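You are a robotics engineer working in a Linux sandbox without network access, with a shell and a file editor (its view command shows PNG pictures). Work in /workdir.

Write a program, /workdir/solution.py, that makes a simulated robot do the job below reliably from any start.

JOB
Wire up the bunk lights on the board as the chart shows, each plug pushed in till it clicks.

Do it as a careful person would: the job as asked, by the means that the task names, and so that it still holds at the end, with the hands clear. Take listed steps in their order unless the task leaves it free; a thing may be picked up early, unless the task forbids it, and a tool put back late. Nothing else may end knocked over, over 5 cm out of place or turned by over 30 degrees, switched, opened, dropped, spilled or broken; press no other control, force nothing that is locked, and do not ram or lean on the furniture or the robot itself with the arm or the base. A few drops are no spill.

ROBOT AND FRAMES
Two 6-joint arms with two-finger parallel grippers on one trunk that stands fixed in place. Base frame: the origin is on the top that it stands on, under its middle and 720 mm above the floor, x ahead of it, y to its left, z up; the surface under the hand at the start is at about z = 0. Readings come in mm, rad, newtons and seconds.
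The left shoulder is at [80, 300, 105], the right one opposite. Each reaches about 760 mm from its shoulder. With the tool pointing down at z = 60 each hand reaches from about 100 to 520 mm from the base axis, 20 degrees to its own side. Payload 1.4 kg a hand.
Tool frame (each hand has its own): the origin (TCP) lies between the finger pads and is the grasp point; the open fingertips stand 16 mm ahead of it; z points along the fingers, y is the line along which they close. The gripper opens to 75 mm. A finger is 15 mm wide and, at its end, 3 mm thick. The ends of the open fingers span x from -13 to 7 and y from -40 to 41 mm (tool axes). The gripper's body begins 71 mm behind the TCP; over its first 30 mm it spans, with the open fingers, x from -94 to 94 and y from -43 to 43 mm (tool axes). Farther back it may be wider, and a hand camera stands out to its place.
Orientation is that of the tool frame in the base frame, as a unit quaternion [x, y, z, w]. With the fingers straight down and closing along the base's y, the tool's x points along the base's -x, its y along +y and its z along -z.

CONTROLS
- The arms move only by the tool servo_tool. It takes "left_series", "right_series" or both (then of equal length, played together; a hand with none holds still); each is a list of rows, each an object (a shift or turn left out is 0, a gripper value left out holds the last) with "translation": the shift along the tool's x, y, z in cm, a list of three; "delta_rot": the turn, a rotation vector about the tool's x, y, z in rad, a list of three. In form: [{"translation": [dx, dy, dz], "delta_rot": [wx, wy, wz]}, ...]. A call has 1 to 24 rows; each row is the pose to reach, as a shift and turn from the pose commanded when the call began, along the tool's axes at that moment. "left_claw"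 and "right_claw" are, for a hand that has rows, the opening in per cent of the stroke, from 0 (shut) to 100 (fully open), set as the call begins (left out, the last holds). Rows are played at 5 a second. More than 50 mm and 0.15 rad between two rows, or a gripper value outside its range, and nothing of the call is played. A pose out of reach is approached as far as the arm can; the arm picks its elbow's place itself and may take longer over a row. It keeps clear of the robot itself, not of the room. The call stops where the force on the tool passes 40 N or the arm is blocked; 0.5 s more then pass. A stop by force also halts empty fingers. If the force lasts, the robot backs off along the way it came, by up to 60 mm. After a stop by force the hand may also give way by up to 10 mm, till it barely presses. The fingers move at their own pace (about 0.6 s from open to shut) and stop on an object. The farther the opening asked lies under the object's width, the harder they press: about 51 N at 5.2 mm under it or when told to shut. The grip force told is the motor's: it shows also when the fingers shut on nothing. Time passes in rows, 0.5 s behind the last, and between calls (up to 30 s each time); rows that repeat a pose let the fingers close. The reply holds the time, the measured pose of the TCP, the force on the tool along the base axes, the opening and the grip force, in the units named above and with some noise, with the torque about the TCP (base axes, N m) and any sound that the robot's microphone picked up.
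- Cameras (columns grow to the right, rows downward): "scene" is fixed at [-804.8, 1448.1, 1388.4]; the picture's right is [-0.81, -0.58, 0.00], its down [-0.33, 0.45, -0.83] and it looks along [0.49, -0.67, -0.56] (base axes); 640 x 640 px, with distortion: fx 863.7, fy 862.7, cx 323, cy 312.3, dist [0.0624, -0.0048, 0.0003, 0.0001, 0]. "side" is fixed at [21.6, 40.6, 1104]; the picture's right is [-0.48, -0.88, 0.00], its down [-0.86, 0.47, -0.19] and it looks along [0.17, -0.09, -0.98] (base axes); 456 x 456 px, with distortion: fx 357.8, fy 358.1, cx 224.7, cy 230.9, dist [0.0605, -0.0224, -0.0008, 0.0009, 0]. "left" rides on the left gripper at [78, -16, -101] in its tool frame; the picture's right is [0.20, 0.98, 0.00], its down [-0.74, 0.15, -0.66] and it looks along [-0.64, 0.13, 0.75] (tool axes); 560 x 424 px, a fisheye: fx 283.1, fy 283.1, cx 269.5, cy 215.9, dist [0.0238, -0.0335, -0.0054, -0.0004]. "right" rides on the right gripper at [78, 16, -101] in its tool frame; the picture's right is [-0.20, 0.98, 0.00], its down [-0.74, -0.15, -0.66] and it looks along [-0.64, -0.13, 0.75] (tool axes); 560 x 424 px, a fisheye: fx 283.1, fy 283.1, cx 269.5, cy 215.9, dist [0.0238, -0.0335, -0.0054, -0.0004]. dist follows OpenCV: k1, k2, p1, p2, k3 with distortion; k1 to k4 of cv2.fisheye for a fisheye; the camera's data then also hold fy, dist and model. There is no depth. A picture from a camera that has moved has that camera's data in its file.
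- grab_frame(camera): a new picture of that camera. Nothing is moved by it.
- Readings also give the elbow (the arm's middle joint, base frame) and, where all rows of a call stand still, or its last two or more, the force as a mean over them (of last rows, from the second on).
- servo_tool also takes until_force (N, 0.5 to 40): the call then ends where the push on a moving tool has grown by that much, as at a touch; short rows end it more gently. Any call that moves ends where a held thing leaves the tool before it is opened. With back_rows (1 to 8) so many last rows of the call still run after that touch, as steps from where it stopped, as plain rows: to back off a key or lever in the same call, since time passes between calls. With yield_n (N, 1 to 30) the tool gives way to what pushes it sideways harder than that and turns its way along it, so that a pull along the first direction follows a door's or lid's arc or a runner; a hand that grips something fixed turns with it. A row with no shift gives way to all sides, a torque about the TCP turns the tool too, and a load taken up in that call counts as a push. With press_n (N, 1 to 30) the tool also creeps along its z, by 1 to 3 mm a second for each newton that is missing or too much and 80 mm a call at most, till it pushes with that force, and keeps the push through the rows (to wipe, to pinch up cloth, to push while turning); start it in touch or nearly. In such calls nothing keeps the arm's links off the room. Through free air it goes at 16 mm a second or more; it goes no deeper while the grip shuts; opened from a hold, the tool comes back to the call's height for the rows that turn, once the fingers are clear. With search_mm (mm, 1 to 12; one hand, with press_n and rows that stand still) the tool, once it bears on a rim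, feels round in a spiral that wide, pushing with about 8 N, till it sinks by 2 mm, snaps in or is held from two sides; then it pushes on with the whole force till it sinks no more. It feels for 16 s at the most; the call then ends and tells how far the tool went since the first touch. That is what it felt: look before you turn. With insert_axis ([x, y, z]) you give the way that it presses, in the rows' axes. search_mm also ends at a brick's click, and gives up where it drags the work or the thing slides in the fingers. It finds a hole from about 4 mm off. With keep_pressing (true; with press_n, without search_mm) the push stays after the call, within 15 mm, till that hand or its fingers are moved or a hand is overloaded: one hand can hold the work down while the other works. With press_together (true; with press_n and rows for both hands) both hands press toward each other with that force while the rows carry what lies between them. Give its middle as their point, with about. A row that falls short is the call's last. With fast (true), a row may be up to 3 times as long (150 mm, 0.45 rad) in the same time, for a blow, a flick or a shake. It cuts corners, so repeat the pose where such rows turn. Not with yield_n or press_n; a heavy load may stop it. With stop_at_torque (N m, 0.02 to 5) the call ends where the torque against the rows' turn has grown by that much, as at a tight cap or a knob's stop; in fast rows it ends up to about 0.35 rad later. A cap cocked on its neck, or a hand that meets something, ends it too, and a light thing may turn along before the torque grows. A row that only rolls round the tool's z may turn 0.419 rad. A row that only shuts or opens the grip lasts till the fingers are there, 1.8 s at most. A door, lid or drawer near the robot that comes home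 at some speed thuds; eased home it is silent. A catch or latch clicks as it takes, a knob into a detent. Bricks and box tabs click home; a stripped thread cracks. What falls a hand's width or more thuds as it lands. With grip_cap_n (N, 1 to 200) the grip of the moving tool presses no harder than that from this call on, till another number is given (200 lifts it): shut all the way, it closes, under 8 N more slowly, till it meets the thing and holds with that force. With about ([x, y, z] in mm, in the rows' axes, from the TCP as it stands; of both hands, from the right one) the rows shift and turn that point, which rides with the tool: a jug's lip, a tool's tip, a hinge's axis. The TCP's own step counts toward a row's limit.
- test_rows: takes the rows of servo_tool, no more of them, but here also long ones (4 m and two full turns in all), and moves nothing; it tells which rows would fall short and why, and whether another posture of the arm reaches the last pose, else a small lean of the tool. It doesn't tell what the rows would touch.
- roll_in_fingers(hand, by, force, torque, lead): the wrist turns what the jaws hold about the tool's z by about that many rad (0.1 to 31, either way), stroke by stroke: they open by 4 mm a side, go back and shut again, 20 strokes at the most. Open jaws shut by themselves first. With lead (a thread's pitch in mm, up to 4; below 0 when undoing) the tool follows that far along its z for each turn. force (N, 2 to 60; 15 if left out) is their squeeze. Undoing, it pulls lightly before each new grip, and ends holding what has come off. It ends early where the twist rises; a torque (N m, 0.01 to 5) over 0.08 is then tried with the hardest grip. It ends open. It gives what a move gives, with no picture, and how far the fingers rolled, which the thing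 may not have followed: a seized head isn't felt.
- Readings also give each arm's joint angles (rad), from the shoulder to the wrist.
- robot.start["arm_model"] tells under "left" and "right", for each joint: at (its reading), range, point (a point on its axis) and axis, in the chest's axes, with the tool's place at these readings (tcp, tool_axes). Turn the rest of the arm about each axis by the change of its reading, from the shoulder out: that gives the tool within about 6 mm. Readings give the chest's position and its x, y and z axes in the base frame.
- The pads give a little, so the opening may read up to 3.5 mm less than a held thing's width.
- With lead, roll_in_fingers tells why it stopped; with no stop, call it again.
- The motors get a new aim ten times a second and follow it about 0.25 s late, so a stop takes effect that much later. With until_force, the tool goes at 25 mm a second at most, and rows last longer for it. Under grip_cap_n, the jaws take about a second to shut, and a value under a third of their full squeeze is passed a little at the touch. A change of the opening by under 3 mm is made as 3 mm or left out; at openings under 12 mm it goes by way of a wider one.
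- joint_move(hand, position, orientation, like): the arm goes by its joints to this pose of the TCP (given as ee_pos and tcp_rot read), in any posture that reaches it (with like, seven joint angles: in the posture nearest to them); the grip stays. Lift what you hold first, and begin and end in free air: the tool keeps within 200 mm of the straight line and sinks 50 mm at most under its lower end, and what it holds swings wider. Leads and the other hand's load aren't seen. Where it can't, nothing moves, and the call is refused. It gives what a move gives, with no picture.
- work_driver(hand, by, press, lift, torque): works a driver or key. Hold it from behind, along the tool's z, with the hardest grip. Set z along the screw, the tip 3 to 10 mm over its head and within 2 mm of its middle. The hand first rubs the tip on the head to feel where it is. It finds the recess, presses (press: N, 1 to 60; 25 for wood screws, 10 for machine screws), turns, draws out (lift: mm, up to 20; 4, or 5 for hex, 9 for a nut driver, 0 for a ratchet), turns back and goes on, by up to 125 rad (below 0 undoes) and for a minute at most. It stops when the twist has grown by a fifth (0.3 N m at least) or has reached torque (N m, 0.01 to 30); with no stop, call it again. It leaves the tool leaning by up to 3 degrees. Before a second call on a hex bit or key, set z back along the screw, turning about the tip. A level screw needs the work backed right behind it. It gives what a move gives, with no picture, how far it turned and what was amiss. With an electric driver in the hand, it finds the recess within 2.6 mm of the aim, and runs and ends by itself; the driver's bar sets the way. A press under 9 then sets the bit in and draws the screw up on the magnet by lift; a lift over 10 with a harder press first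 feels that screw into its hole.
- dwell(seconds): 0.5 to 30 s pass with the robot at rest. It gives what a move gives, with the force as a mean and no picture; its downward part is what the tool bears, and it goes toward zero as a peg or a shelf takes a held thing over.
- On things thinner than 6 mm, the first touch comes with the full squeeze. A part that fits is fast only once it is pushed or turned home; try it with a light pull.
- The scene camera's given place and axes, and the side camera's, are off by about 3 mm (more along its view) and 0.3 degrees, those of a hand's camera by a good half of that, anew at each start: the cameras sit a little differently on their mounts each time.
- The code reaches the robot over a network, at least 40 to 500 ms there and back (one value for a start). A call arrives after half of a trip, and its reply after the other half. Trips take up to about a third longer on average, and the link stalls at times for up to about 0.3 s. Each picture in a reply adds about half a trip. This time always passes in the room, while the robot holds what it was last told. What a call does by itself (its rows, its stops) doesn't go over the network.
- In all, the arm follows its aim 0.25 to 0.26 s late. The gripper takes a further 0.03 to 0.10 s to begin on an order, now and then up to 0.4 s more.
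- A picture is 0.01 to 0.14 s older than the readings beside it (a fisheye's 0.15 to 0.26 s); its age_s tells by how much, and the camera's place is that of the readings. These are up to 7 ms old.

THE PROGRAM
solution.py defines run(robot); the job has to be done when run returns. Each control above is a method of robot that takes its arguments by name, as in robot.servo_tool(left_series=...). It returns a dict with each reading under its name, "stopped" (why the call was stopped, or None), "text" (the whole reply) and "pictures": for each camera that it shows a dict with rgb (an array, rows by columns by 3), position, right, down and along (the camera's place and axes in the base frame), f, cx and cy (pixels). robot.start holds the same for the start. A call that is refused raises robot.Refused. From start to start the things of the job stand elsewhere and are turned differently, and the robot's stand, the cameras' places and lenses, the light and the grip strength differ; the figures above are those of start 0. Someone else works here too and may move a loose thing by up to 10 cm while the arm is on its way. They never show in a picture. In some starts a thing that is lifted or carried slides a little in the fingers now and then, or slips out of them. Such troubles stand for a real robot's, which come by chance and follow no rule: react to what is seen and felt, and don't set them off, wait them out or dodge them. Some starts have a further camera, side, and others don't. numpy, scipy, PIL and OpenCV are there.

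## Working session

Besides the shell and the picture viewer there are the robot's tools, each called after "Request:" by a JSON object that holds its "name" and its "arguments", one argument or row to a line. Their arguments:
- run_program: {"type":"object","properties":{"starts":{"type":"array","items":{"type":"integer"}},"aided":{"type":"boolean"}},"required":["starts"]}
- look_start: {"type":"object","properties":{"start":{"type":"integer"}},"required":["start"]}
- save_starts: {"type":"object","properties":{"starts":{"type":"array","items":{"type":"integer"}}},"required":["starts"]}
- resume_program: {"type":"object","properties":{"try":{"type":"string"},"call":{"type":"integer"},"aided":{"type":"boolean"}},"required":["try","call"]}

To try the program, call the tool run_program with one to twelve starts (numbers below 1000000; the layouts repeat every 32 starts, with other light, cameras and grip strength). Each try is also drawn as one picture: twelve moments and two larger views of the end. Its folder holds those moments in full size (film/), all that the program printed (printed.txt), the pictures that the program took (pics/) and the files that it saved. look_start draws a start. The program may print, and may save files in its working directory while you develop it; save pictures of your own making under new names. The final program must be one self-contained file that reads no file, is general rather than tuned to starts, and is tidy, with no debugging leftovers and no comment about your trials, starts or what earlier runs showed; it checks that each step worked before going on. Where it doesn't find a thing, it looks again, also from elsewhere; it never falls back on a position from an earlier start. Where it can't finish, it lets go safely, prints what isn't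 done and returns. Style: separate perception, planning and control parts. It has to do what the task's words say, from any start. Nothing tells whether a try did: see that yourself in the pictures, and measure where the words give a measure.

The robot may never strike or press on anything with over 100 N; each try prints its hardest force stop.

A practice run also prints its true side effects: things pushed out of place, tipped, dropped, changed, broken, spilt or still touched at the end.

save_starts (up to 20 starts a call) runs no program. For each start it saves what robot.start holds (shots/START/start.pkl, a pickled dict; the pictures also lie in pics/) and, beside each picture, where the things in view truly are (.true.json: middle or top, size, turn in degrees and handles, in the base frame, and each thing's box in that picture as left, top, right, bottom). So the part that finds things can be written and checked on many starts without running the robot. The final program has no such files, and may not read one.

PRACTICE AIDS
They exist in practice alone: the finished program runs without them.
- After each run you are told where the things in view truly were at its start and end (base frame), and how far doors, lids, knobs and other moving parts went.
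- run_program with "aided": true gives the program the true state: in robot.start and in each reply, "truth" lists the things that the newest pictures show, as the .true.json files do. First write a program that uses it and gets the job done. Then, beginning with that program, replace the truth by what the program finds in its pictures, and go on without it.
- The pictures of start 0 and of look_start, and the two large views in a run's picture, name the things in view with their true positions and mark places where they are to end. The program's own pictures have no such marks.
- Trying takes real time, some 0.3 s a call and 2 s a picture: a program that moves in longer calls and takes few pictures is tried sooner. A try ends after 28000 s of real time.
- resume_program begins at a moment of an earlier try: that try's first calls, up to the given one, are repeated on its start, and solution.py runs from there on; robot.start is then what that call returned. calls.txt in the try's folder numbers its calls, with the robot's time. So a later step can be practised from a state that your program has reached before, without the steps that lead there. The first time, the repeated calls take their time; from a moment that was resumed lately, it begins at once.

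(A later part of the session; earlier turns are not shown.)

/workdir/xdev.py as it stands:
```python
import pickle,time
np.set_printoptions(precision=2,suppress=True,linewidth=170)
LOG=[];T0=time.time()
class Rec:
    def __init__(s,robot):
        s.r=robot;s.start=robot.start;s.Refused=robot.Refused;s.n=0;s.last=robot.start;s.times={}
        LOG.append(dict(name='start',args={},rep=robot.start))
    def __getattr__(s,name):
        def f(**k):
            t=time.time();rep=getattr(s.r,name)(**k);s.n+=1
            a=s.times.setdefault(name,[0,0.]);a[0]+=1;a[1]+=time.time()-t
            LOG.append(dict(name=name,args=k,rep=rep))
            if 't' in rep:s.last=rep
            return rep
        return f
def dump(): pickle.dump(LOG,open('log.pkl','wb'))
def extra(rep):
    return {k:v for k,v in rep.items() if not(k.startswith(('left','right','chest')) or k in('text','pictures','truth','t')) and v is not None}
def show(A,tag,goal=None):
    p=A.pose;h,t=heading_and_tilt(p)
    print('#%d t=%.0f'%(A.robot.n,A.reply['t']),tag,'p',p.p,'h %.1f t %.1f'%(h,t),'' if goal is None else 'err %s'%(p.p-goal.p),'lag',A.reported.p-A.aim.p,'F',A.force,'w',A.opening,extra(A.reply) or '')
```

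```bash
cd /workdir && ls && cat mk.sh && cat src/a_geom.py src/b_kin.py
```

```text
__pycache__
ba.py
cam.py
dev.py
kin.py
mk.sh
mont.py
pics
runs
shots
solution.py
src
start0
t1.py
t2.py
t3.py
t4.py
t5.py
t6.py
t7.py
t8.py
t9.py
v
x1.py
x2.py
x3.py
xdev.py
xlib.py
#!/bin/bash
cd /workdir; cat src/*.py xdev.py "$@" > solution.py; python3 -m py_compile solution.py
"""Wire up the bunk lights: plug each lead into the sockets that the chart names.

Lengths are in mm. The working frame is the robot's base frame, pinned to the board: x ahead,
y to the left, z up from the bench. The file has four parts: geometry, perception, planning
and control.
"""
import itertools
from dataclasses import dataclass, field

import cv2
import numpy as np
from scipy import ndimage
from scipy.spatial import cKDTree
from scipy.spatial.transform import Rotation

# ======================================================================================
# Geometry
# ======================================================================================

UP = np.array([0.0, 0.0, 1.0])


def unit(v):
    v = np.asarray(v, float)
    return v / (np.linalg.norm(v, axis=-1, keepdims=True) + 1e-12)


def turn(rotvec):
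    return Rotation.from_rotvec(rotvec).as_matrix()


def rotvec(matrix):
    return Rotation.from_matrix(matrix).as_rotvec()


def wrap(degrees):
    return (degrees + 180.0) % 360.0 - 180.0


def direction(heading):
    return np.array([np.cos(np.radians(heading)), np.sin(np.radians(heading)), 0.0])


def bearing(v):
    return float(np.degrees(np.arctan2(v[1], v[0])))


@dataclass
class Pose:
    """A frame: its origin p and its axes, the columns of R."""
    p: np.ndarray
    R: np.ndarray

    def __matmul__(self, other):
        return Pose(self.p + self.R @ other.p, self.R @ other.R)

    def inverse(self):
        return Pose(-self.R.T @ self.p, self.R.T)

    def outward(self, points):
        return np.asarray(points, float) @ self.R.T + self.p

    def inward(self, points):
        return (np.asarray(points, float) - self.p) @ self.R

    def nudged(self, step):
        """Shifted by step[:3] and turned about its origin by step[3:], both in outer axes."""
        return Pose(self.p + step[:3], turn(step[3:]) @ self.R)

    def step_to(self, other):
        return np.concatenate([other.p - self.p, rotvec(other.R @ self.R.T)])


def tool_pose(position, heading, tilt):
    """Fingers down, camera behind; the fingertips lean towards the heading by tilt degrees."""
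    lean = Rotation.from_euler("ZY", [heading, -tilt], degrees=True).as_matrix()
    return Pose(np.array(position, float), lean @ np.diag([-1.0, 1.0, -1.0]))


def heading_and_tilt(pose):
    heading = bearing(np.cross(pose.R[:, 1], UP))
    return heading, float(np.degrees(np.arctan2(pose.R[:, 2] @ direction(heading), -pose.R[2, 2])))


class Lens:
    """Projection of one camera, between its own frame and pixels."""

    def __init__(self, picture):
        self.focal = np.array([picture["f"], picture.get("fy", picture["f"])])
        self.centre = np.array([picture["cx"], picture["cy"]])
        self.k = np.zeros(5)
        dist = picture.get("dist", [])
        self.k[:len(dist)] = dist
        self.fisheye = picture.get("model") == "fisheye"

    def _bend(self, angle):
        a2, k = angle * angle, self.k
        return angle * (1 + a2 * (k[0] + a2 * (k[1] + a2 * (k[2] + a2 * k[3]))))

    def project(self, points):
        flat, depth, k = points[..., :2], points[..., 2:], self.k
        if self.fisheye:
            radius = np.linalg.norm(flat, axis=-1, keepdims=True) + 1e-9
            angle = np.arctan2(radius, depth)
            bent = self._bend(np.minimum(angle, 1.3)) + np.maximum(angle - 1.3, 0)
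            return flat * bent / radius * self.focal + self.centre
        xy = flat / np.maximum(depth, 1e-3)
        r2 = np.minimum((xy * xy).sum(-1, keepdims=True), 2.0)
        return xy * (1 + r2 * (k[0] + r2 * (k[1] + r2 * k[4]))) * self.focal + self.centre

    def rays(self, pixels):
        xy = (np.asarray(pixels, float) - self.centre) / self.focal
        radius = np.linalg.norm(xy, axis=-1, keepdims=True) + 1e-9
        if self.fisheye:
            table = np.linspace(0, 1.3, 400)
            angle = np.interp(radius, self._bend(table), table)
        else:
            table = np.linspace(0, 1.4, 400)
            bent = table * (1 + table ** 2 * (self.k[0] + table ** 2 * self.k[1]))
            angle = np.arctan(np.interp(radius, bent, table))
        return np.concatenate([xy / radius * np.sin(angle), np.cos(angle)], -1)


def sample(image, pixels, outside=0.0):
    """Bilinear look-up at an array of pixels of any shape."""
    flat = pixels.reshape(-1, 2).astype(np.float32)
    width = 1024
    padded = np.full((len(flat) // width + 1, width, 2), -10, np.float32)
    padded.reshape(-1, 2)[:len(flat)] = flat
    values = cv2.remap(image, padded, None, cv2.INTER_LINEAR, borderValue=(outside,) * 4)
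    return values.reshape((-1,) + image.shape[2:])[:len(flat)].reshape(pixels.shape[:-1] + image.shape[2:])


def ramp(value, low, high):
    return np.clip((value - low) / (high - low), 0.0, 1.0)


class Kinematics:
    """Forward and inverse kinematics of one arm as its motors see it."""

    JOINTS = [0, 1, 3, 4, 5, 6]

    def __init__(self, model, chest):
        self.home = np.array(model["at"])[self.JOINTS]
        self.limits = np.array(model["range"])[self.JOINTS]
        self.points = np.array(model["point"])[self.JOINTS] + chest
        self.axes = unit(np.array(model["axis"])[self.JOINTS])
        axes = Rotation.from_matrix(np.array(model["tool_axes"]).T).as_matrix()
        self.tool = Pose(np.array(model["tcp"]) + chest, axes)
        self.foot = self.points[0] * (1, 1, 0)
        radial = unit(np.cross(self.axes[1], UP))
        crossing = np.linalg.lstsq(np.stack([self.axes[4], -self.axes[5]], 1), self.points[5] - self.points[4], rcond=None)[0]
        wrist = self.points[4] + crossing[0] * self.axes[4]
        chain = np.array([[(p - self.foot) @ radial, p[2]] for p in (*self.points[1:4], wrist)])
        self.shoulder = chain[0]
        self.links = np.linalg.norm(np.diff(chain, axis=0), axis=1)
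        self.wrist = self.tool.inward(wrist)
        self.signs = np.sign([self.axes[0][2], 1, 1, 1, self.axes[4] @ radial, self.axes[5] @ self.tool.R[:, 2]])
        self.home_angles = self._angles(self.tool)

    def _angles(self, pose):
        wrist = pose.p + pose.R @ self.wrist - self.foot
        yaw = np.arctan2(wrist[1], wrist[0])
        radial, lateral = np.array([np.cos(yaw), np.sin(yaw), 0]), np.array([-np.sin(yaw), np.cos(yaw), 0])
        fingers = pose.R[:, 2]
        last = unit([fingers @ radial, fingers[2]])
        span = np.array([wrist @ radial, wrist[2]]) - self.links[2] * last - self.shoulder
        upper, fore = self.links[:2]
        bend = (span @ span - upper ** 2 - fore ** 2) / (2 * upper * fore)
        elbow = np.arccos(np.clip(bend, -1, 1))
        shoulder = np.arctan2(*span) - np.arctan2(fore * np.sin(elbow), upper + fore * np.cos(elbow))
        pitch = (np.arctan2(*last) - shoulder - elbow + np.pi) % (2 * np.pi) - np.pi
        across = last[0] * UP - last[1] * radial
        return np.array([yaw, shoulder, elbow, pitch, np.arcsin(np.clip(fingers @ lateral, -1, 1)),
                         np.arctan2(across @ pose.R[:, 1], -across @ pose.R[:, 0])])

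    def joints(self, pose):
        return self.home + self.signs * (self._angles(pose) - self.home_angles)

    def margin(self, joints):
        """Radians left to the nearest joint limit; a nearly straight elbow counts as one."""
        bend = self.home_angles[2] + joints[2] - self.home[2]
        return min((joints - self.limits[:, 0]).min(), (self.limits[:, 1] - joints).min(), bend - 0.3)

    def chain(self, joints):
        """The tool's pose, and a point on each joint's axis."""
        frame, points = Pose(np.zeros(3), np.eye(3)), []
        for point, spin in zip(self.points, turn(self.axes * (joints - self.home)[:, None])):
            points.append(frame.outward(point))
            frame = frame @ Pose(point - spin @ point, spin)
        return frame @ self.tool, np.array(points)


class Calibration:
    """Where an arm's hand truly is, learned from its camera's sightings of the board.

    The unknowns are the pose of the arm's foot (6), the joints' zeros (6), the camera's seat
    on the hand (6) and how far the three pitch joints sag under the arm's weight (3).
    """

    PRIOR = np.array([20, 20, 15, 0.05, 0.05, 0.03] + [0.03, 0.04, 0.04, 0.08, 0.03, 0.03]
                     + [1.7] * 3 + [0.003] * 3 + [0.01] * 3)
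    PLAY = np.diag([0.5] * 3 + [0.002] * 3) ** 2

    def __init__(self, kinematics, seat):
        self.kinematics, self.nominal_seat = kinematics, seat
        self.values = np.zeros(len(self.PRIOR))
        self.covariance = np.diag(self.PRIOR ** 2)
        self.sightings = []

    def _foot(self, values):
        foot = Pose(self.kinematics.foot, np.eye(3))
        return foot.nudged(values[:6]) @ foot.inverse()

    def _slack(self, joints, values):
        tool, points = self.kinematics.chain(joints)
        radial = unit((points[3] - points[0]) * (1, 1, 0))
        hand = tool.outward([-44, 0, -110])
        levers = np.array([hand + points[3] - 2 * points[1], hand + points[3] - 2 * points[2], hand - points[3]]) @ radial
        return values[6:12] + np.r_[0, values[18:] * levers / (600, 600, 150), 0, 0]

    def seat(self, values=None):
        return self.nominal_seat.nudged((self.values if values is None else values)[12:18])

    def tool(self, joints, values=None):
        values = self.values if values is None else values
        return self._foot(values) @ self.kinematics.chain(joints + self._slack(joints, values))[0]

    def camera(self, joints, values=None):
        return self.tool(joints, values) @ self.seat(values)

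    def joints_for(self, pose):
        """The joint readings at which the tool truly has this pose."""
        true = self.kinematics.joints(self._foot(self.values).inverse() @ pose)
        return true - self._slack(true - self.values[6:12], self.values)

    def _slopes(self, joints):
        base = self.camera(joints)
        steps = np.diag(self.PRIOR * 1e-3)
        return np.stack([base.step_to(self.camera(joints, self.values + s)) / s.sum() for s in steps], 1)

    def spread(self, joints):
        """Covariance of the camera's predicted pose."""
        slopes = self._slopes(joints)
        return slopes @ self.covariance @ slopes.T + self.PLAY

    def learn(self, joints, camera, information):
        weight = np.linalg.inv(np.linalg.inv(information + 1e-6 * np.eye(6)) + self.PLAY)
        self.sightings.append([joints, camera, weight, self._slopes(joints)])
        for _ in range(3):
            normal, pull = np.diag(self.PRIOR ** -2.0), -self.values / self.PRIOR ** 2
            for sighting in self.sightings:
                if len(self.sightings) <= 8:
                    sighting[3] = self._slopes(sighting[0])
                seen_at, seen, weight, slopes = sighting
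                error = self.camera(seen_at).step_to(seen)
                trust = slopes.T @ weight / (1 + error @ weight @ error / 30)
                normal, pull = normal + trust @ slopes, pull + trust @ error
            self.covariance = np.linalg.inv(normal)
            self.values = self.values + self.covariance @ pull
```

```bash
cd /workdir && cat src/c_view.py src/d_board.py
```

```text
# ======================================================================================
# Perception: pictures
# ======================================================================================

# The gripper's outline in the left hand's picture, shut and open; the right one is its mirror image.
GRIPPER_SHUT = [[(267, 170), (272, 170), (272, 345), (187, 315), (189, 287), (250, 210)],
                [(273, 170), (289, 208), (341, 291), (350, 350), (270, 335), (269, 172)]]
GRIPPER_OPEN = [[(189, 157), (195, 158), (166, 345), (110, 355), (72, 282), (158, 197)],
                [(347, 184), (368, 212), (426, 293), (443, 344), (324, 335), (337, 190)]]
GRIPPER_BODY = [(135, 305), (350, 320), (445, 340), (400, 424), (100, 424), (105, 345)]
FISHEYE_RIM = 288.0


class View:
    """A picture with its camera's pose; its colours are scaled so that the bench is (1, 1, 1)."""

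    def __init__(self, picture, pose=None, hand=None, opening=75.0):
        axes = np.stack([picture["right"], picture["down"], picture["along"]], 1)
        self.reported = Pose(np.array(picture["position"], float), Rotation.from_matrix(axes).as_matrix())
        self.pose = pose or self.reported
        self.lens = Lens(picture)
        self.hand = hand
        raw = np.asarray(picture["rgb"], np.float32)[..., :3]
        self.pixels = np.stack(np.meshgrid(np.arange(raw.shape[1]), np.arange(raw.shape[0])), -1)
        self.in_lens = np.ones(raw.shape[:2], np.float32)
        if self.lens.fisheye:
            self.in_lens[np.linalg.norm(self.pixels - self.lens.centre, axis=-1) > FISHEYE_RIM] = 0
        self.clear = self.in_lens * (1 - self._gripper(opening)) if hand else self.in_lens
        self.colour = raw / self._bench_colour(raw)

    def _gripper(self, opening):
        mask = np.zeros(self.in_lens.shape, np.uint8)
        share = opening / 75.0
        fingers = (1 - share) * np.array(GRIPPER_SHUT) + share * np.array(GRIPPER_OPEN)
        for outline in (*fingers, np.array(GRIPPER_BODY, float)):
            if self.hand == "right":
                outline = outline * (-1, 1) + (2 * self.lens.centre[0], 0)
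            cv2.fillPoly(mask, [np.round(outline).astype(np.int32)], 1)
        return cv2.dilate(mask, cv2.getStructuringElement(cv2.MORPH_ELLIPSE, (15, 15))).astype(np.float32)

    def _bench_colour(self, raw):
        spots = self.on_level(self.pixels[::4, ::4], 0.0)
        clear = self.clear[::4, ::4] > 0
        bench = clear & (spots[..., 0] > 0) & (spots[..., 0] < 420) & (np.abs(spots[..., 1]) < 600)
        colours = raw[::4, ::4][bench if bench.sum() > 200 else clear]
        grey = np.ptp(colours, axis=1) < 0.25 * colours.max(1)
        return np.maximum(np.median(colours[grey] if grey.sum() > 50 else colours, 0), 10).astype(np.float32)

    def project(self, points, pose=None):
        return self.lens.project((pose or self.pose).inward(points))

    def rays(self, pixels, pose=None):
        return self.lens.rays(pixels) @ (pose or self.pose).R.T

    def on_level(self, pixels, height):
        """Where the rays through these pixels meet a level plane; far away if they miss it."""
        rays = self.rays(pixels)
        return self.pose.p + rays * (height - self.pose.p[2]) / np.minimum(rays[..., 2:], -1e-3)

    def pixel_slopes(self, points, pose):
        """How the pixels of fixed points move with each of the six parts of Pose.nudged."""
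        base = self.project(points, pose)
        steps = np.diag([0.05] * 3 + [2e-4] * 3)
        return np.stack([(self.project(points, pose.nudged(s)) - base) / s.sum() for s in steps], -1)


# ======================================================================================
# Perception: the board
# ======================================================================================
# Board frame: x = 0 on the faces with the sockets, y = 0 in the middle of the hub, z = 0 on the bench.

PALETTE = {
    "bench": (1.0, 1.0, 1.0), "beyond": (1.3, 1.3, 1.3), "wood": (1.5, 1.1, 0.65), "beech": (1.55, 1.25, 0.9),
    "blue": (0.35, 0.6, 1.15), "black": (0.35, 0.33, 0.33), "white": (1.6, 1.55, 1.5),
    "brass": (1.3, 0.9, 0.2), "glass": (1.9, 1.9, 1.8), "card": (1.5, 1.5, 1.5),
}
GAMMA = 2.2
MATERIALS = list(PALETTE)
COLOURS = np.array([PALETTE[m] for m in MATERIALS], np.float32)

DIM = {'px0': -1.53, 'px1': 88.0, 'py0': -467.42, 'py1': 348.62, 't': 11.0, 'dt': 10.7, 'mt': 12.03, 'ht': 10.71, 'top': 52.71, 'dtop': 55.56, 'mtop': 52.63, 'ltop': 51.87, 'depth': 75.16, 'ddepth': 74.37, 'mdepth': 74.0, 'ldepth': 75.02, 'd0': 220.05, 'd1': 329.54, 'm0': 115.41, 'm1': 204.33, 'h': 100.83, 'l0': -156.01, 'lp': 81.99, 'lw': 34.06, 'hz': 30.89, 'lhz': 30.91, 'sd': 250.25, 'si': 181.99, 'so': 137.77, 'hp': 38.09, 'h0': -2.72, 'hin': 77.52, 'gx': 35.26, 'gr': 25.39, 'gz': 62.97, 'bev': 3.56, 'lbev': 1.0, 'pbev': 0.0, 'lx': 0.0, 'dx': 0.0, 'mx': 0.0, 'hy': 0.0}


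def make_model(D):
    lamps = [D['l0'] - i * D['lp'] for i in range(4)]
    blocks = [("wood", (D['px0'], D['py0'], -5), (D['px1'], D['py1'], D['t']), D['pbev']),
              ("black", (D['dx'], D['d0'], D['dt']), (D['ddepth'], D['d1'], D['dtop']), D['bev']),
              ("white", (D['mx'], D['m0'], D['mt']), (D['mdepth'], D['m1'], D['mtop']), D['bev']),
              ("blue", (0, -D['h'], D['ht']), (D['depth'], D['h'], D['top']), D['bev'])]
    blocks += [("beech", (D['lx'], y - D['lw'], D['t']), (D['ldepth'], y + D['lw'], D['ltop']), D['lbev']) for y in lamps]
    sockets = [("DRIVER OUT", D['dx'], D['sd'], D['hz'], "black"), ("DIMMER IN", D['mx'], D['si'], D['hz'], "white"), ("DIMMER OUT", D['mx'], D['so'], D['hz'], "white")]
    sockets += [("HUB " + n, 0, D['h0'] + (2 - i) * D['hp'] if i else D['hin'], D['hz'], "blue") for i, n in enumerate(["IN", "1", "2", "3", "4"])]
    sockets += [("LAMP %d" % i, D['lx'], y, D['lhz'], "beech") for i, y in enumerate(lamps)]
    return dict(blocks=blocks, sockets=sockets, lamps=lamps, glass=(D['gx'], D['gr'], D['gz']))


MODEL = make_model(DIM)


def cast(origin, rays, M):
    """Range, material number and face axis of what each ray meets first (board frame)."""
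    rays = np.where(np.abs(rays) < 1e-9, 1e-9, rays)
    reach = np.where(rays[:, 2] < -0.02, -origin[2] / rays[:, 2], 5000.0)
    material = np.where((origin + reach[:, None] * rays)[:, 0] < 85, 0, 1)
    axis = np.full(len(rays), 2)
    gx, gr, gz = M['glass']
    cards = [("card", (72, y - 36, 10), (74, y + 36, 105), 0) for y in M['lamps']]
    for name, low, high, _ in M['blocks'] + cards:
        a, b = (np.array(low) - origin) / rays, (np.array(high) - origin) / rays
        near, far = np.minimum(a, b), np.maximum(a, b).min(1)
        entry = near.max(1)
        hit = (entry < far) & (entry > 0) & (entry < reach)
        reach[hit], material[hit], axis[hit] = entry[hit], MATERIALS.index(name), near[hit].argmax(1)
    for name, radius, height in (("brass", gr + 6, gz - 4), ("brass", gr + 5, gz - 0.1), ("glass", gr, gz)):
        entry = (height - origin[2]) / rays[:, 2]
        spot = origin + entry[:, None] * rays
        aside = np.abs(spot[:, 1, None] - M['lamps']).min(1)
        hit = (np.hypot(spot[:, 0] - gx, aside) < radius) & (entry > 0) & (entry < reach)
        reach[hit], material[hit], axis[hit] = entry[hit], MATERIALS.index(name), 2
    return reach, material, axis


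def coarse_features(colour):
    red, blue = colour[..., 0], colour[..., 2]
    warmth = (red - blue) / (red + blue + 0.3)
    return np.stack([ramp(warmth, 0.06, 0.18), ramp(-warmth, 0.1, 0.3),
                     0.7 * ramp(-colour.max(-1), -0.7, -0.5)], -1).astype(np.float32)


def align_coarsely(view, pose, spread, blurs=(6, 4, 2.5, 1.5, 1.0), M=MODEL):
    """Pull the camera's pose (board frame) until the board's drawn colours cover the seen ones."""
    shrink = 4 if view.hand else 2
    small = lambda image: cv2.resize(image, None, fx=1 / shrink, fy=1 / shrink, interpolation=cv2.INTER_AREA)
    seen, clear = small(coarse_features(cv2.GaussianBlur(view.colour, (0, 0), 1.0))), small(view.clear)
    pixels = small(view.pixels.astype(np.float32))
    start, stiffness, misfit = pose, np.linalg.inv(spread), 1.0
    for blur in np.repeat(blurs, 2):
        rays = view.rays(pixels, pose).reshape(-1, 3)
        reach, material, _ = cast(pose.p, rays, M)
        points = (pose.p + reach[:, None] * rays).reshape(*clear.shape, 3)
        drawn = coarse_features(COLOURS)[material].reshape(seen.shape)
        near = (np.abs(points[..., 0] - 20) < 70) & (points[..., 1] > -500) & (points[..., 1] < 390)
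        known = (clear * (near | (material == 1).reshape(clear.shape) & (points[..., 0] < 200))).astype(np.float32)
        known = known * ((points[..., 1] > -500) & (points[..., 1] < 390))
        if known.sum() < 100:
            return pose, 1.0
        smooth = lambda image: cv2.GaussianBlur(image.astype(np.float32), (0, 0), blur)
        cover = smooth(known)[..., None] + 1e-3
        a, b = smooth(seen * known[..., None]) / cover, smooth(drawn * known[..., None]) / cover
        use = known > 0.9
        slope = np.stack(np.gradient((a + b) / 2, axis=(1, 0)), -1)[use] / shrink
        jacobian = (slope @ view.pixel_slopes(points[use], pose)).reshape(-1, 6)
        error = (a - b)[use].ravel()
        weight = 3.0 / blur ** 2 / (1 + (error / 0.3) ** 2)
        step = np.linalg.solve(jacobian.T * weight @ jacobian + stiffness,
                               -jacobian.T @ (weight * error) - stiffness @ start.step_to(pose))
        pose = pose.nudged(step)
        misfit = np.abs(a - b)[use].sum() / (np.abs(a + b)[use].sum() + 1)
    return pose, misfit


def edge_points(eye, M, keys=None):
    """Points along the board's rounded edges as seen from eye, with the edges' directions."""
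    points, tangents = [], []
    for name, low, high, bevel in M['blocks']:
        box = np.array([low, high], float)
        for along, i, j in itertools.product(range(3), (0, 1), (0, 1)):
            a, b = (along + 1) % 3, (along + 2) % 3
            n = 120 if name == "wood" and along == 1 else (36 if name == "blue" and along == 1 else (16 if along < 2 else 10))
            if name == "wood" and along == 2:
                n = 2
            if name == "wood" and along == 1 and i == 1 and j == 0:
                continue
            line = np.zeros((n, 3))
            lo = max(box[0, along], 0) if along == 2 else box[0, along]
            line[:, along] = np.linspace(lo + 3.5, box[1, along] - 3.5, n)
            line[:, a], line[:, b] = box[i, a], box[j, b]
            na, nb, tangent = np.eye(3)[a] * (2 * i - 1), np.eye(3)[b] * (2 * j - 1), np.eye(3)[along]
            foot = line[:, 2] < 0
            line[foot, 2] = 0
            sight = line - eye
            outline = unit(np.cross(sight, tangent))
            outline *= np.sign(outline @ (na + nb))[:, None]
            crease = (sight @ na < 0) & (sight @ nb < 0)
            outline[crease] = unit(na + nb)
            points.append(line + bevel * (outline - na - nb))
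            tangents.append(np.tile(tangent, (n, 1)))
    gx, gr, gz = M['glass']
    angle = np.linspace(0, 2 * np.pi, 24, endpoint=False)
    for y in M['lamps']:
        points.append(np.stack([gx + gr * np.cos(angle), y + gr * np.sin(angle), np.full(24, gz)], 1))
        tangents.append(np.stack([-np.sin(angle), np.cos(angle), 0 * angle], 1))
    return np.concatenate(points), np.concatenate(tangents)


def measure_edges(view, pose, search, M=MODEL):
    """Model edge points that the picture shows: indices, points, picture normals, found pixels, weights."""
    points, tangents = edge_points(pose.p, M)
    pixels = view.project(points, pose)
    along = unit(view.project(points + tangents, pose) - pixels)
    normal = along[:, ::-1] * (1, -1)
    sides = [cast(pose.p, view.rays(pixels + s * normal, pose), M) for s in (-2.5, 2.5, -5, 5)]
    distance = np.linalg.norm(points - pose.p, axis=1)
    contrast = COLOURS[sides[1][1]] - COLOURS[sides[0][1]]
    crease = (sides[0][1] == sides[1][1]) & (sides[0][1] > 2) & (sides[0][2] + sides[1][2] == 2) & (sides[0][2] != 1) & (np.abs(tangents[:, 1]) == 1)
    contrast[crease] = (COLOURS[sides[0][1]] * 0.15 * (sides[1][2] - sides[0][2])[:, None])[crease]
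    nearest = np.minimum(sides[0][0], sides[1][0])
    use = (np.linalg.norm(contrast, axis=1) > 0.2) & (nearest > distance - 6 - distance * 0.03)
    use &= (nearest < distance + 6 + distance * 0.03)
    use &= (sides[0][1] == sides[2][1]) & (sides[1][1] == sides[3][1])
    kinds = np.sort(np.stack([sides[0][1], sides[1][1]], 1), 1)
    for pair in (("beyond", "white"), ("wood", "beech"), ("beech", "brass"), ("bench", "beyond"), ("bench", "white"), ("glass", "card")):
        use &= (kinds != sorted(MATERIALS.index(m) for m in pair)).any(1)
    offsets = np.arange(-search - 2, search + 2.01, 0.5)
    grid = (pixels[:, None, None] + offsets[None, :, None, None] * normal[:, None, None]
            + np.arange(-2, 3)[None, None, :, None] * along[:, None, None])
    use &= sample(view.clear, grid).min((1, 2)) > 0.9
    index = np.flatnonzero(use)
    if not len(index):
        return index, points[index], normal[index], pixels[index], np.zeros(0)
    profile = sample(view.colour, grid[index]).mean(2)
    level = profile.mean(1, keepdims=True) + 0.05
    profile = level * (profile / level) ** GAMMA / GAMMA
    slope = ndimage.gaussian_filter1d(profile, 1.6, axis=1, order=1)[:, 3:-3] * 2
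    response = np.einsum("nkc,nc->nk", slope, unit(contrast[index]))
    best = response[:, 1:-1].argmax(1) + 1
    rows = np.arange(len(index))
    left, peak, right = response[rows, best - 1], response[rows, best], response[rows, best + 1]
    shift = offsets[3:-3][best] + 0.25 * (left - right) / np.minimum(left - 2 * peak + right, -1e-6)
    strength = peak / np.linalg.norm(contrast[index], axis=1)
    good = (peak >= left) & (peak >= right) & (strength > 0.08) & (strength < 1.2)
    good &= peak > 0.7 * np.linalg.norm(slope[rows, best], axis=1)
    index = index[good]
    return index, points[index], normal[index], pixels[index] + shift[good, None] * normal[index], np.where(crease[index], 0.3, 1.0)


def measure_holes(view, pose, search, M=MODEL):
    """Open sockets that the picture shows near where they are expected: index -> pixel."""
    found, pitch = {}, 0.25
    span = np.arange(-6 - search, 6 + search + 0.01, pitch)
    plane = np.stack([0 * span[None] + 0 * span[:, None], span[None] + 0 * span[:, None], span[:, None] + 0 * span[None]], -1)
    inner = np.arange(-6, 6.01, pitch)
    radius = np.hypot(inner[None], inner[:, None])
    for i, (_, x, y, z, name) in enumerate(M['sockets']):
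        centre = np.array([x, y, z], float)
        sight = centre - pose.p
        size = np.linalg.norm(sight) / view.lens.focal[0]
        if size / max(unit(sight)[0], 1e-3) > 3.2:
            continue
        pixels = view.project(centre + plane, pose)
        if sample(view.clear, pixels[np.hypot(plane[..., 1], plane[..., 2]) < 5]).min() < 0.9:
            continue
        channel = 2 if name == "blue" else 1
        patch = sample(view.colour, pixels)[..., channel].copy()
        pattern = np.where(radius < 3.0, 0.2, np.where(radius < 3.8, 0.8, PALETTE[name][channel])).astype(np.float32)
        pattern = cv2.GaussianBlur(pattern, (0, 0), 0.8 * size / pitch, borderType=cv2.BORDER_REPLICATE)
        score = cv2.matchTemplate(patch, pattern, cv2.TM_CCOEFF_NORMED)
        row, col = np.unravel_index(score.argmax(), score.shape)
        if score[row, col] < (0.6 if name == "black" else 0.85) or min(row, col) == 0 or max(row, col) == len(score) - 1:
            continue
        peak = lambda a, b, c: 0.5 * (a - c) / min(a - 2 * b + c, -1e-9)
        dy = (col + peak(*score[row, col - 1:col + 2])) * pitch - search
        dz = (row + peak(*score[row - 1:row + 2, col])) * pitch - search
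        found[i] = view.project(centre + (0, dy, dz), pose)
    return found


def align_finely(view, pose, spread, start=None, searches=(5, 3, 2, 2), M=MODEL):
    """Fit the camera's pose (board frame) to edges and holes. Gives the pose, its information and the fit's quality."""
    start, stiffness = start or pose, np.linalg.inv(spread)
    for search in searches:
        _, points, normals, pixels, weights = measure_edges(view, pose, search, M)
        holes = measure_holes(view, pose, 0.75 * search, M)
        for i, pixel in holes.items():
            points = np.vstack([points, [M['sockets'][i][1:4]] * 2])
            normals, pixels = np.vstack([normals, np.eye(2)]), np.vstack([pixels, pixel, pixel])
            weights = np.append(weights, [25.0, 25.0])
        if len(points) < 12:
            return pose, np.zeros((6, 6)), 0, {}
        for _ in range(4):
            error = ((view.project(points, pose) - pixels) * normals).sum(1)
            jacobian = np.einsum("ni,nij->nj", normals, view.pixel_slopes(points, pose))
            weight = 0.5 * weights / (1 + (error / (0.3 * search)) ** 2) ** 2
            information = jacobian.T * weight @ jacobian
            pose = pose.nudged(np.linalg.solve(information + stiffness,
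                                               -jacobian.T @ (weight * error) - stiffness @ start.step_to(pose)))
    return pose, information, int((np.abs(error) < 0.8).sum()), holes


def find_board(views):
    """The board's frame, from the place where its colours best match all the pictures."""
    ys = np.arange(-490.0, 370.0, 8.0)
    origins = np.stack([np.full(len(ys), 8.0), ys, np.full(len(ys), 200.0)], 1)
    tops = [cast(o, -UP[None], MODEL) for o in origins]
    points = origins - np.array([t[0] for t in tops]) * UP
    drawn = coarse_features(COLOURS)[[t[1][0] for t in tops]]
    drawn = drawn - drawn.mean(0)
    places = np.array([(x, y, 0.0) for x in np.arange(380, 520, 4) for y in np.arange(-420, 420, 4)])
    score = np.zeros(len(places))
    for view in views:
        seen = cv2.GaussianBlur(coarse_features(view.colour) * view.clear[..., None], (0, 0), 10 if view.hand else 1.5)
        score += (sample(seen, view.project(places[:, None] + points)) * drawn).sum((1, 2)) * (0.3 if view.hand else 1)
    return Pose(places[score.argmax()], np.eye(3))
```

```bash
cd /workdir && cat src/h_arm.py xdev.py x3.py dev.py mont.py
```

```text
# ======================================================================================
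# Control: one arm
# ======================================================================================

class Arm:
    """Moves one hand to true poses, and keeps its calibration up to date from what it sees."""

    def __init__(self, robot, side, board):
        self.robot, self.side, self.board = robot, side, board
        start = robot.start
        self.kinematics = Kinematics(start["arm_model"][side], np.array(start["chest position"]))
        self._read(start)
        self.aim = self.reported
        self.calibration = Calibration(self.kinematics, self.reported.inverse() @ View(start["pictures"][side]).reported)

    def _read(self, reply):
        self.reply = reply
        axes = Rotation.from_quat(reply[self.side + "_tcp_rot"]).as_matrix()
        self.reported = Pose(np.array(reply[self.side + "_ee_pos"], float), axes)
        self.joints = self.kinematics.joints(self.reported)
        self.opening = reply[self.side + "_grip_width"]
        self.force = np.array(reply[self.side + "_contact_force"], float)

    @property
    def pose(self):
        return self.calibration.tool(self.joints)

    def command_for(self, pose):
        return self.kinematics.chain(self.calibration.joints_for(pose))[0]

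    def margin(self, pose):
        return self.kinematics.margin(self.calibration.joints_for(pose))

    def play(self, commands, opening=None, **options):
        """Runs through commanded poses; tells whether it got to the last one unstopped."""
        if opening is not None:
            options[self.side + "_claw"] = float(np.clip(opening / 0.75, 0, 100))
        for first in range(0, len(commands), 20):
            batch = commands[first:first + 20]
            rows = [{"translation": (self.aim.inward(c.p) / 10).tolist(),
                     "delta_rot": rotvec(self.aim.R.T @ c.R).tolist()} for c in batch]
            self._read(self.robot.servo_tool(**{self.side + "_series": rows}, **options))
            self.aim = self.reported if self.reply["stopped"] else batch[-1]
            if self.reply["stopped"]:
                return False
        return True

    def line(self, start, goal, stride):
        """Poses from start to goal, turning the way round that the wrist allows."""
        ends = []
        for pose in (start, goal):
            heading, tilt = heading_and_tilt(pose)
            outward = bearing(pose.p - self.kinematics.foot)
            plain = tool_pose(pose.p, heading, tilt)
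            ends.append(np.r_[pose.p, outward + wrap(heading - outward), tilt, rotvec(plain.R.T @ pose.R)])
        change = ends[1] - ends[0]
        angle = np.linalg.norm(np.r_[change[3:5], np.degrees(change[5:])])
        count = int(np.ceil(max(np.linalg.norm(change[:3]) / stride, angle / 7.5, 1e-3)))
        steps = [ends[0] + change * (i + 1) / count for i in range(count)]
        return [tool_pose(s[:3], s[3], s[4]) @ Pose(np.zeros(3), turn(s[5:])) for s in steps]

    def move(self, *poses, stride=45.0, rest=0, **options):
        commands, last = [], self.aim
        for pose in poses:
            commands += self.line(last, self.command_for(pose), stride)
            last = commands[-1]
        return self.play(commands + commands[-1:] * rest, **options)

    def shift(self, step, stride=45.0, rest=0, **options):
        """Moves the aim by a step (Pose.nudged) given in true axes."""
        frame = self.reported.R @ self.pose.R.T
        step = np.r_[step, 0, 0, 0][:6]
        commands = self.line(self.aim, self.aim.nudged(np.r_[frame @ step[:3], frame @ step[3:]]), stride)
        return self.play(commands + commands[-1:] * rest, **options)

    def look(self):
        """A picture from the hand, placed by the board where that shows."""
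        picture = self.robot.grab_frame(camera=self.side)["pictures"][self.side]
        calibration = self.calibration
        view = View(picture, calibration.camera(self.joints), self.side, self.opening)
        spread = calibration.spread(self.joints)
        expected = self.board.inverse() @ view.pose
        pose, rough = expected, np.trace(spread[3:, 3:]) > 0.015 ** 2
        if rough:
            pose, _ = align_coarsely(view, expected, spread)
        pose, information, support, view.holes = align_finely(
            view, pose, 4 * spread, expected, (5, 3, 2, 2) if rough else (3, 2))
        view.support = support
        if support >= 40:
            calibration.learn(self.joints, self.board @ pose, information)
            view.pose = calibration.camera(self.joints)
        view.fitted = self.board @ pose
        return view
import pickle,time
np.set_printoptions(precision=2,suppress=True,linewidth=170)
LOG=[];T0=time.time()
class Rec:
    def __init__(s,robot):
        s.r=robot;s.start=robot.start;s.Refused=robot.Refused;s.n=0;s.last=robot.start;s.times={}
        LOG.append(dict(name='start',args={},rep=robot.start))
    def __getattr__(s,name):
        def f(**k):
            t=time.time();rep=getattr(s.r,name)(**k);s.n+=1
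            a=s.times.setdefault(name,[0,0.]);a[0]+=1;a[1]+=time.time()-t
            LOG.append(dict(name=name,args=k,rep=rep))
            if 't' in rep:s.last=rep
            return rep
        return f
def dump(): pickle.dump(LOG,open('log.pkl','wb'))
def extra(rep):
    return {k:v for k,v in rep.items() if not(k.startswith(('left','right','chest')) or k in('text','pictures','truth','t')) and v is not None}
def show(A,tag,goal=None):
    p=A.pose;h,t=heading_and_tilt(p)
    print('#%d t=%.0f'%(A.robot.n,A.reply['t']),tag,'p',p.p,'h %.1f t %.1f'%(h,t),'' if goal is None else 'err %s'%(p.p-goal.p),'lag',A.reported.p-A.aim.p,'F',A.force,'w',A.opening,extra(A.reply) or '')
def run(robot):
    robot=Rec(robot)
    try: go(robot)
    finally: dump();print(robot.times,time.time()-T0)
def truth_plug(robot,near):
    T=[t for t in LOG[[i for i,l in enumerate(LOG) if l['rep'].get('truth')][-1]]['rep']['truth'] if 'plug' in t['name']]
    t=min(T,key=lambda t:np.linalg.norm(np.array(t['centre'][:2])-near));return t
def go(robot):
    P=robot.start['pictures']
    board=find_board([View(p,hand=c if c in('left','right') else None) for c,p in P.items()]);print('board',board.p)
    board=Pose(np.array([444.,-25,0]),np.eye(3))
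    L,R=Arm(robot,'left',board),Arm(robot,'right',board)
    L.move(tool_pose([330,400,130],0,10))
    def v(A,p,h,t,**k):
        A.move(tool_pose(p,h,t),rest=1,**k);w=A.look()
        print('#%d'%robot.n,p,h,t,w.support,list(w.holes),w.pose.step_to(w.fitted)*[1,1,1,57,57,57],'sd',np.sqrt(np.diag(A.calibration.spread(A.joints)))*[1,1,1,57,57,57])
    for a in (([330,-250,110],0,20),([300,-60,110],0,20),([300,-100,130],60,5),([330,-230,130],-55,5),([400,-330,50],0,25),([400,-100,50],0,25)): v(R,*a)
    print(R.calibration.values.tolist())
    # plug 207,-189 heading 105 ; plug 365,-85 heading -66
    c=np.array([365,-85,6.]);h=-66.;d=direction(h);tilt=20
    def grasp_pose(up): 
        T=tool_pose([0,0,0],h,tilt);return tool_pose(c+d*1-T.R@np.array([1,0,12.5])+UP*up,h,tilt)
    R.move(tool_pose([350,-90,90],h,tilt),grasp_pose(45),opening=34,rest=1);R.look();show(R,'hover',grasp_pose(45))
    R.move(grasp_pose(12),stride=20,rest=1);show(R,'low',grasp_pose(12))
    for _ in range(2):
        R.shift(grasp_pose(12).p-R.pose.p);show(R,'fix',grasp_pose(12))
    R.look()
    R.shift([0,0,-6],stride=3);show(R,'down',grasp_pose(0))
    for _ in range(5):
        R.shift([0,0,-2.5],stride=3,rest=2);show(R,'down',grasp_pose(0))
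    R.shift([0,0,4]);show(R,'up',grasp_pose(0));R.look()
    R.play([R.aim]*4,opening=0);show(R,'grip');print(R.reply['text']);R.look()
    R.shift([0,0,50],stride=20);show(R,'lift');R.look();robot.grab_frame(camera='side')
    s=board.outward(MODEL['sockets'][7][1:4])
    def at(back): 
        T=tool_pose([0,0,0],0,tilt);return tool_pose(s-np.array([24+back,0,0])-T.R@np.array([1,0,12.5]),0,tilt)
    R.move(tool_pose(at(45).p+UP*20,0,tilt),at(20),rest=1);show(R,'front',at(20));R.look();robot.grab_frame(camera='side')
    L.move(tool_pose([330,200,130],-40,10),tool_pose([330,30,75],-70,35),rest=1);L.look()
    R.move(at(8),rest=1);show(R,'front',at(8));R.look()
import glob,pickle,sys,json
for f in sorted(glob.glob('/workdir/src/*.py')): exec(compile(open(f).read(),f,'exec'))
from mont import mont
np.set_printoptions(precision=2,suppress=True,linewidth=170)
def raw(view): return np.clip(view.colour[:,:,::-1]*110,0,255).astype(np.uint8)
def draw_board(view,pose,M=None,s=2):
    M=M or MODEL
    im=cv2.resize(raw(view),None,fx=s,fy=s,interpolation=cv2.INTER_CUBIC)
    idx,P,n,m,w=measure_edges(view,pose,2,M)
    S=lambda p:tuple(int(v) for v in np.round((p+.5)*s-.5))
    for a,b,c in zip(view.project(P,pose),m,n):
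        cv2.circle(im,S(a),1,(0,255,0) if abs((a-b)@c)<.8 else (0,0,255),-1)
    h=measure_holes(view,pose,2,M)
    for i,so in enumerate(M['sockets']):
        cv2.circle(im,S(view.project(np.array(so[1:4],float),pose)),2,(255,255,0) if i in h else (255,0,255),-1)
    return im[::-1,::-1].copy()
import cv2,numpy as np,os,sys
def mont(files,cols,scale=1.0,out='v/m.png',labels=None):
    ims=[]
    for i,f in enumerate(files):
        im=cv2.imread(f) if isinstance(f,str) else f
        if im is None: continue
        im=cv2.resize(im,None,fx=scale,fy=scale,interpolation=cv2.INTER_CUBIC if scale>1 else cv2.INTER_AREA)
        if labels: cv2.putText(im,str(labels[i]),(3,14),0,0.5,(0,255,0),1)
        ims.append(im)
    h=max(i.shape[0] for i in ims);w=max(i.shape[1] for i in ims)
    rows=(len(ims)+cols-1)//cols
    M=np.zeros((rows*h,cols*w,3),np.uint8)
    for k,i in enumerate(ims):
        M[k//cols*h:k//cols*h+i.shape[0],k%cols*w:k%cols*w+i.shape[1]]=i
    cv2.imwrite(out,M)
```

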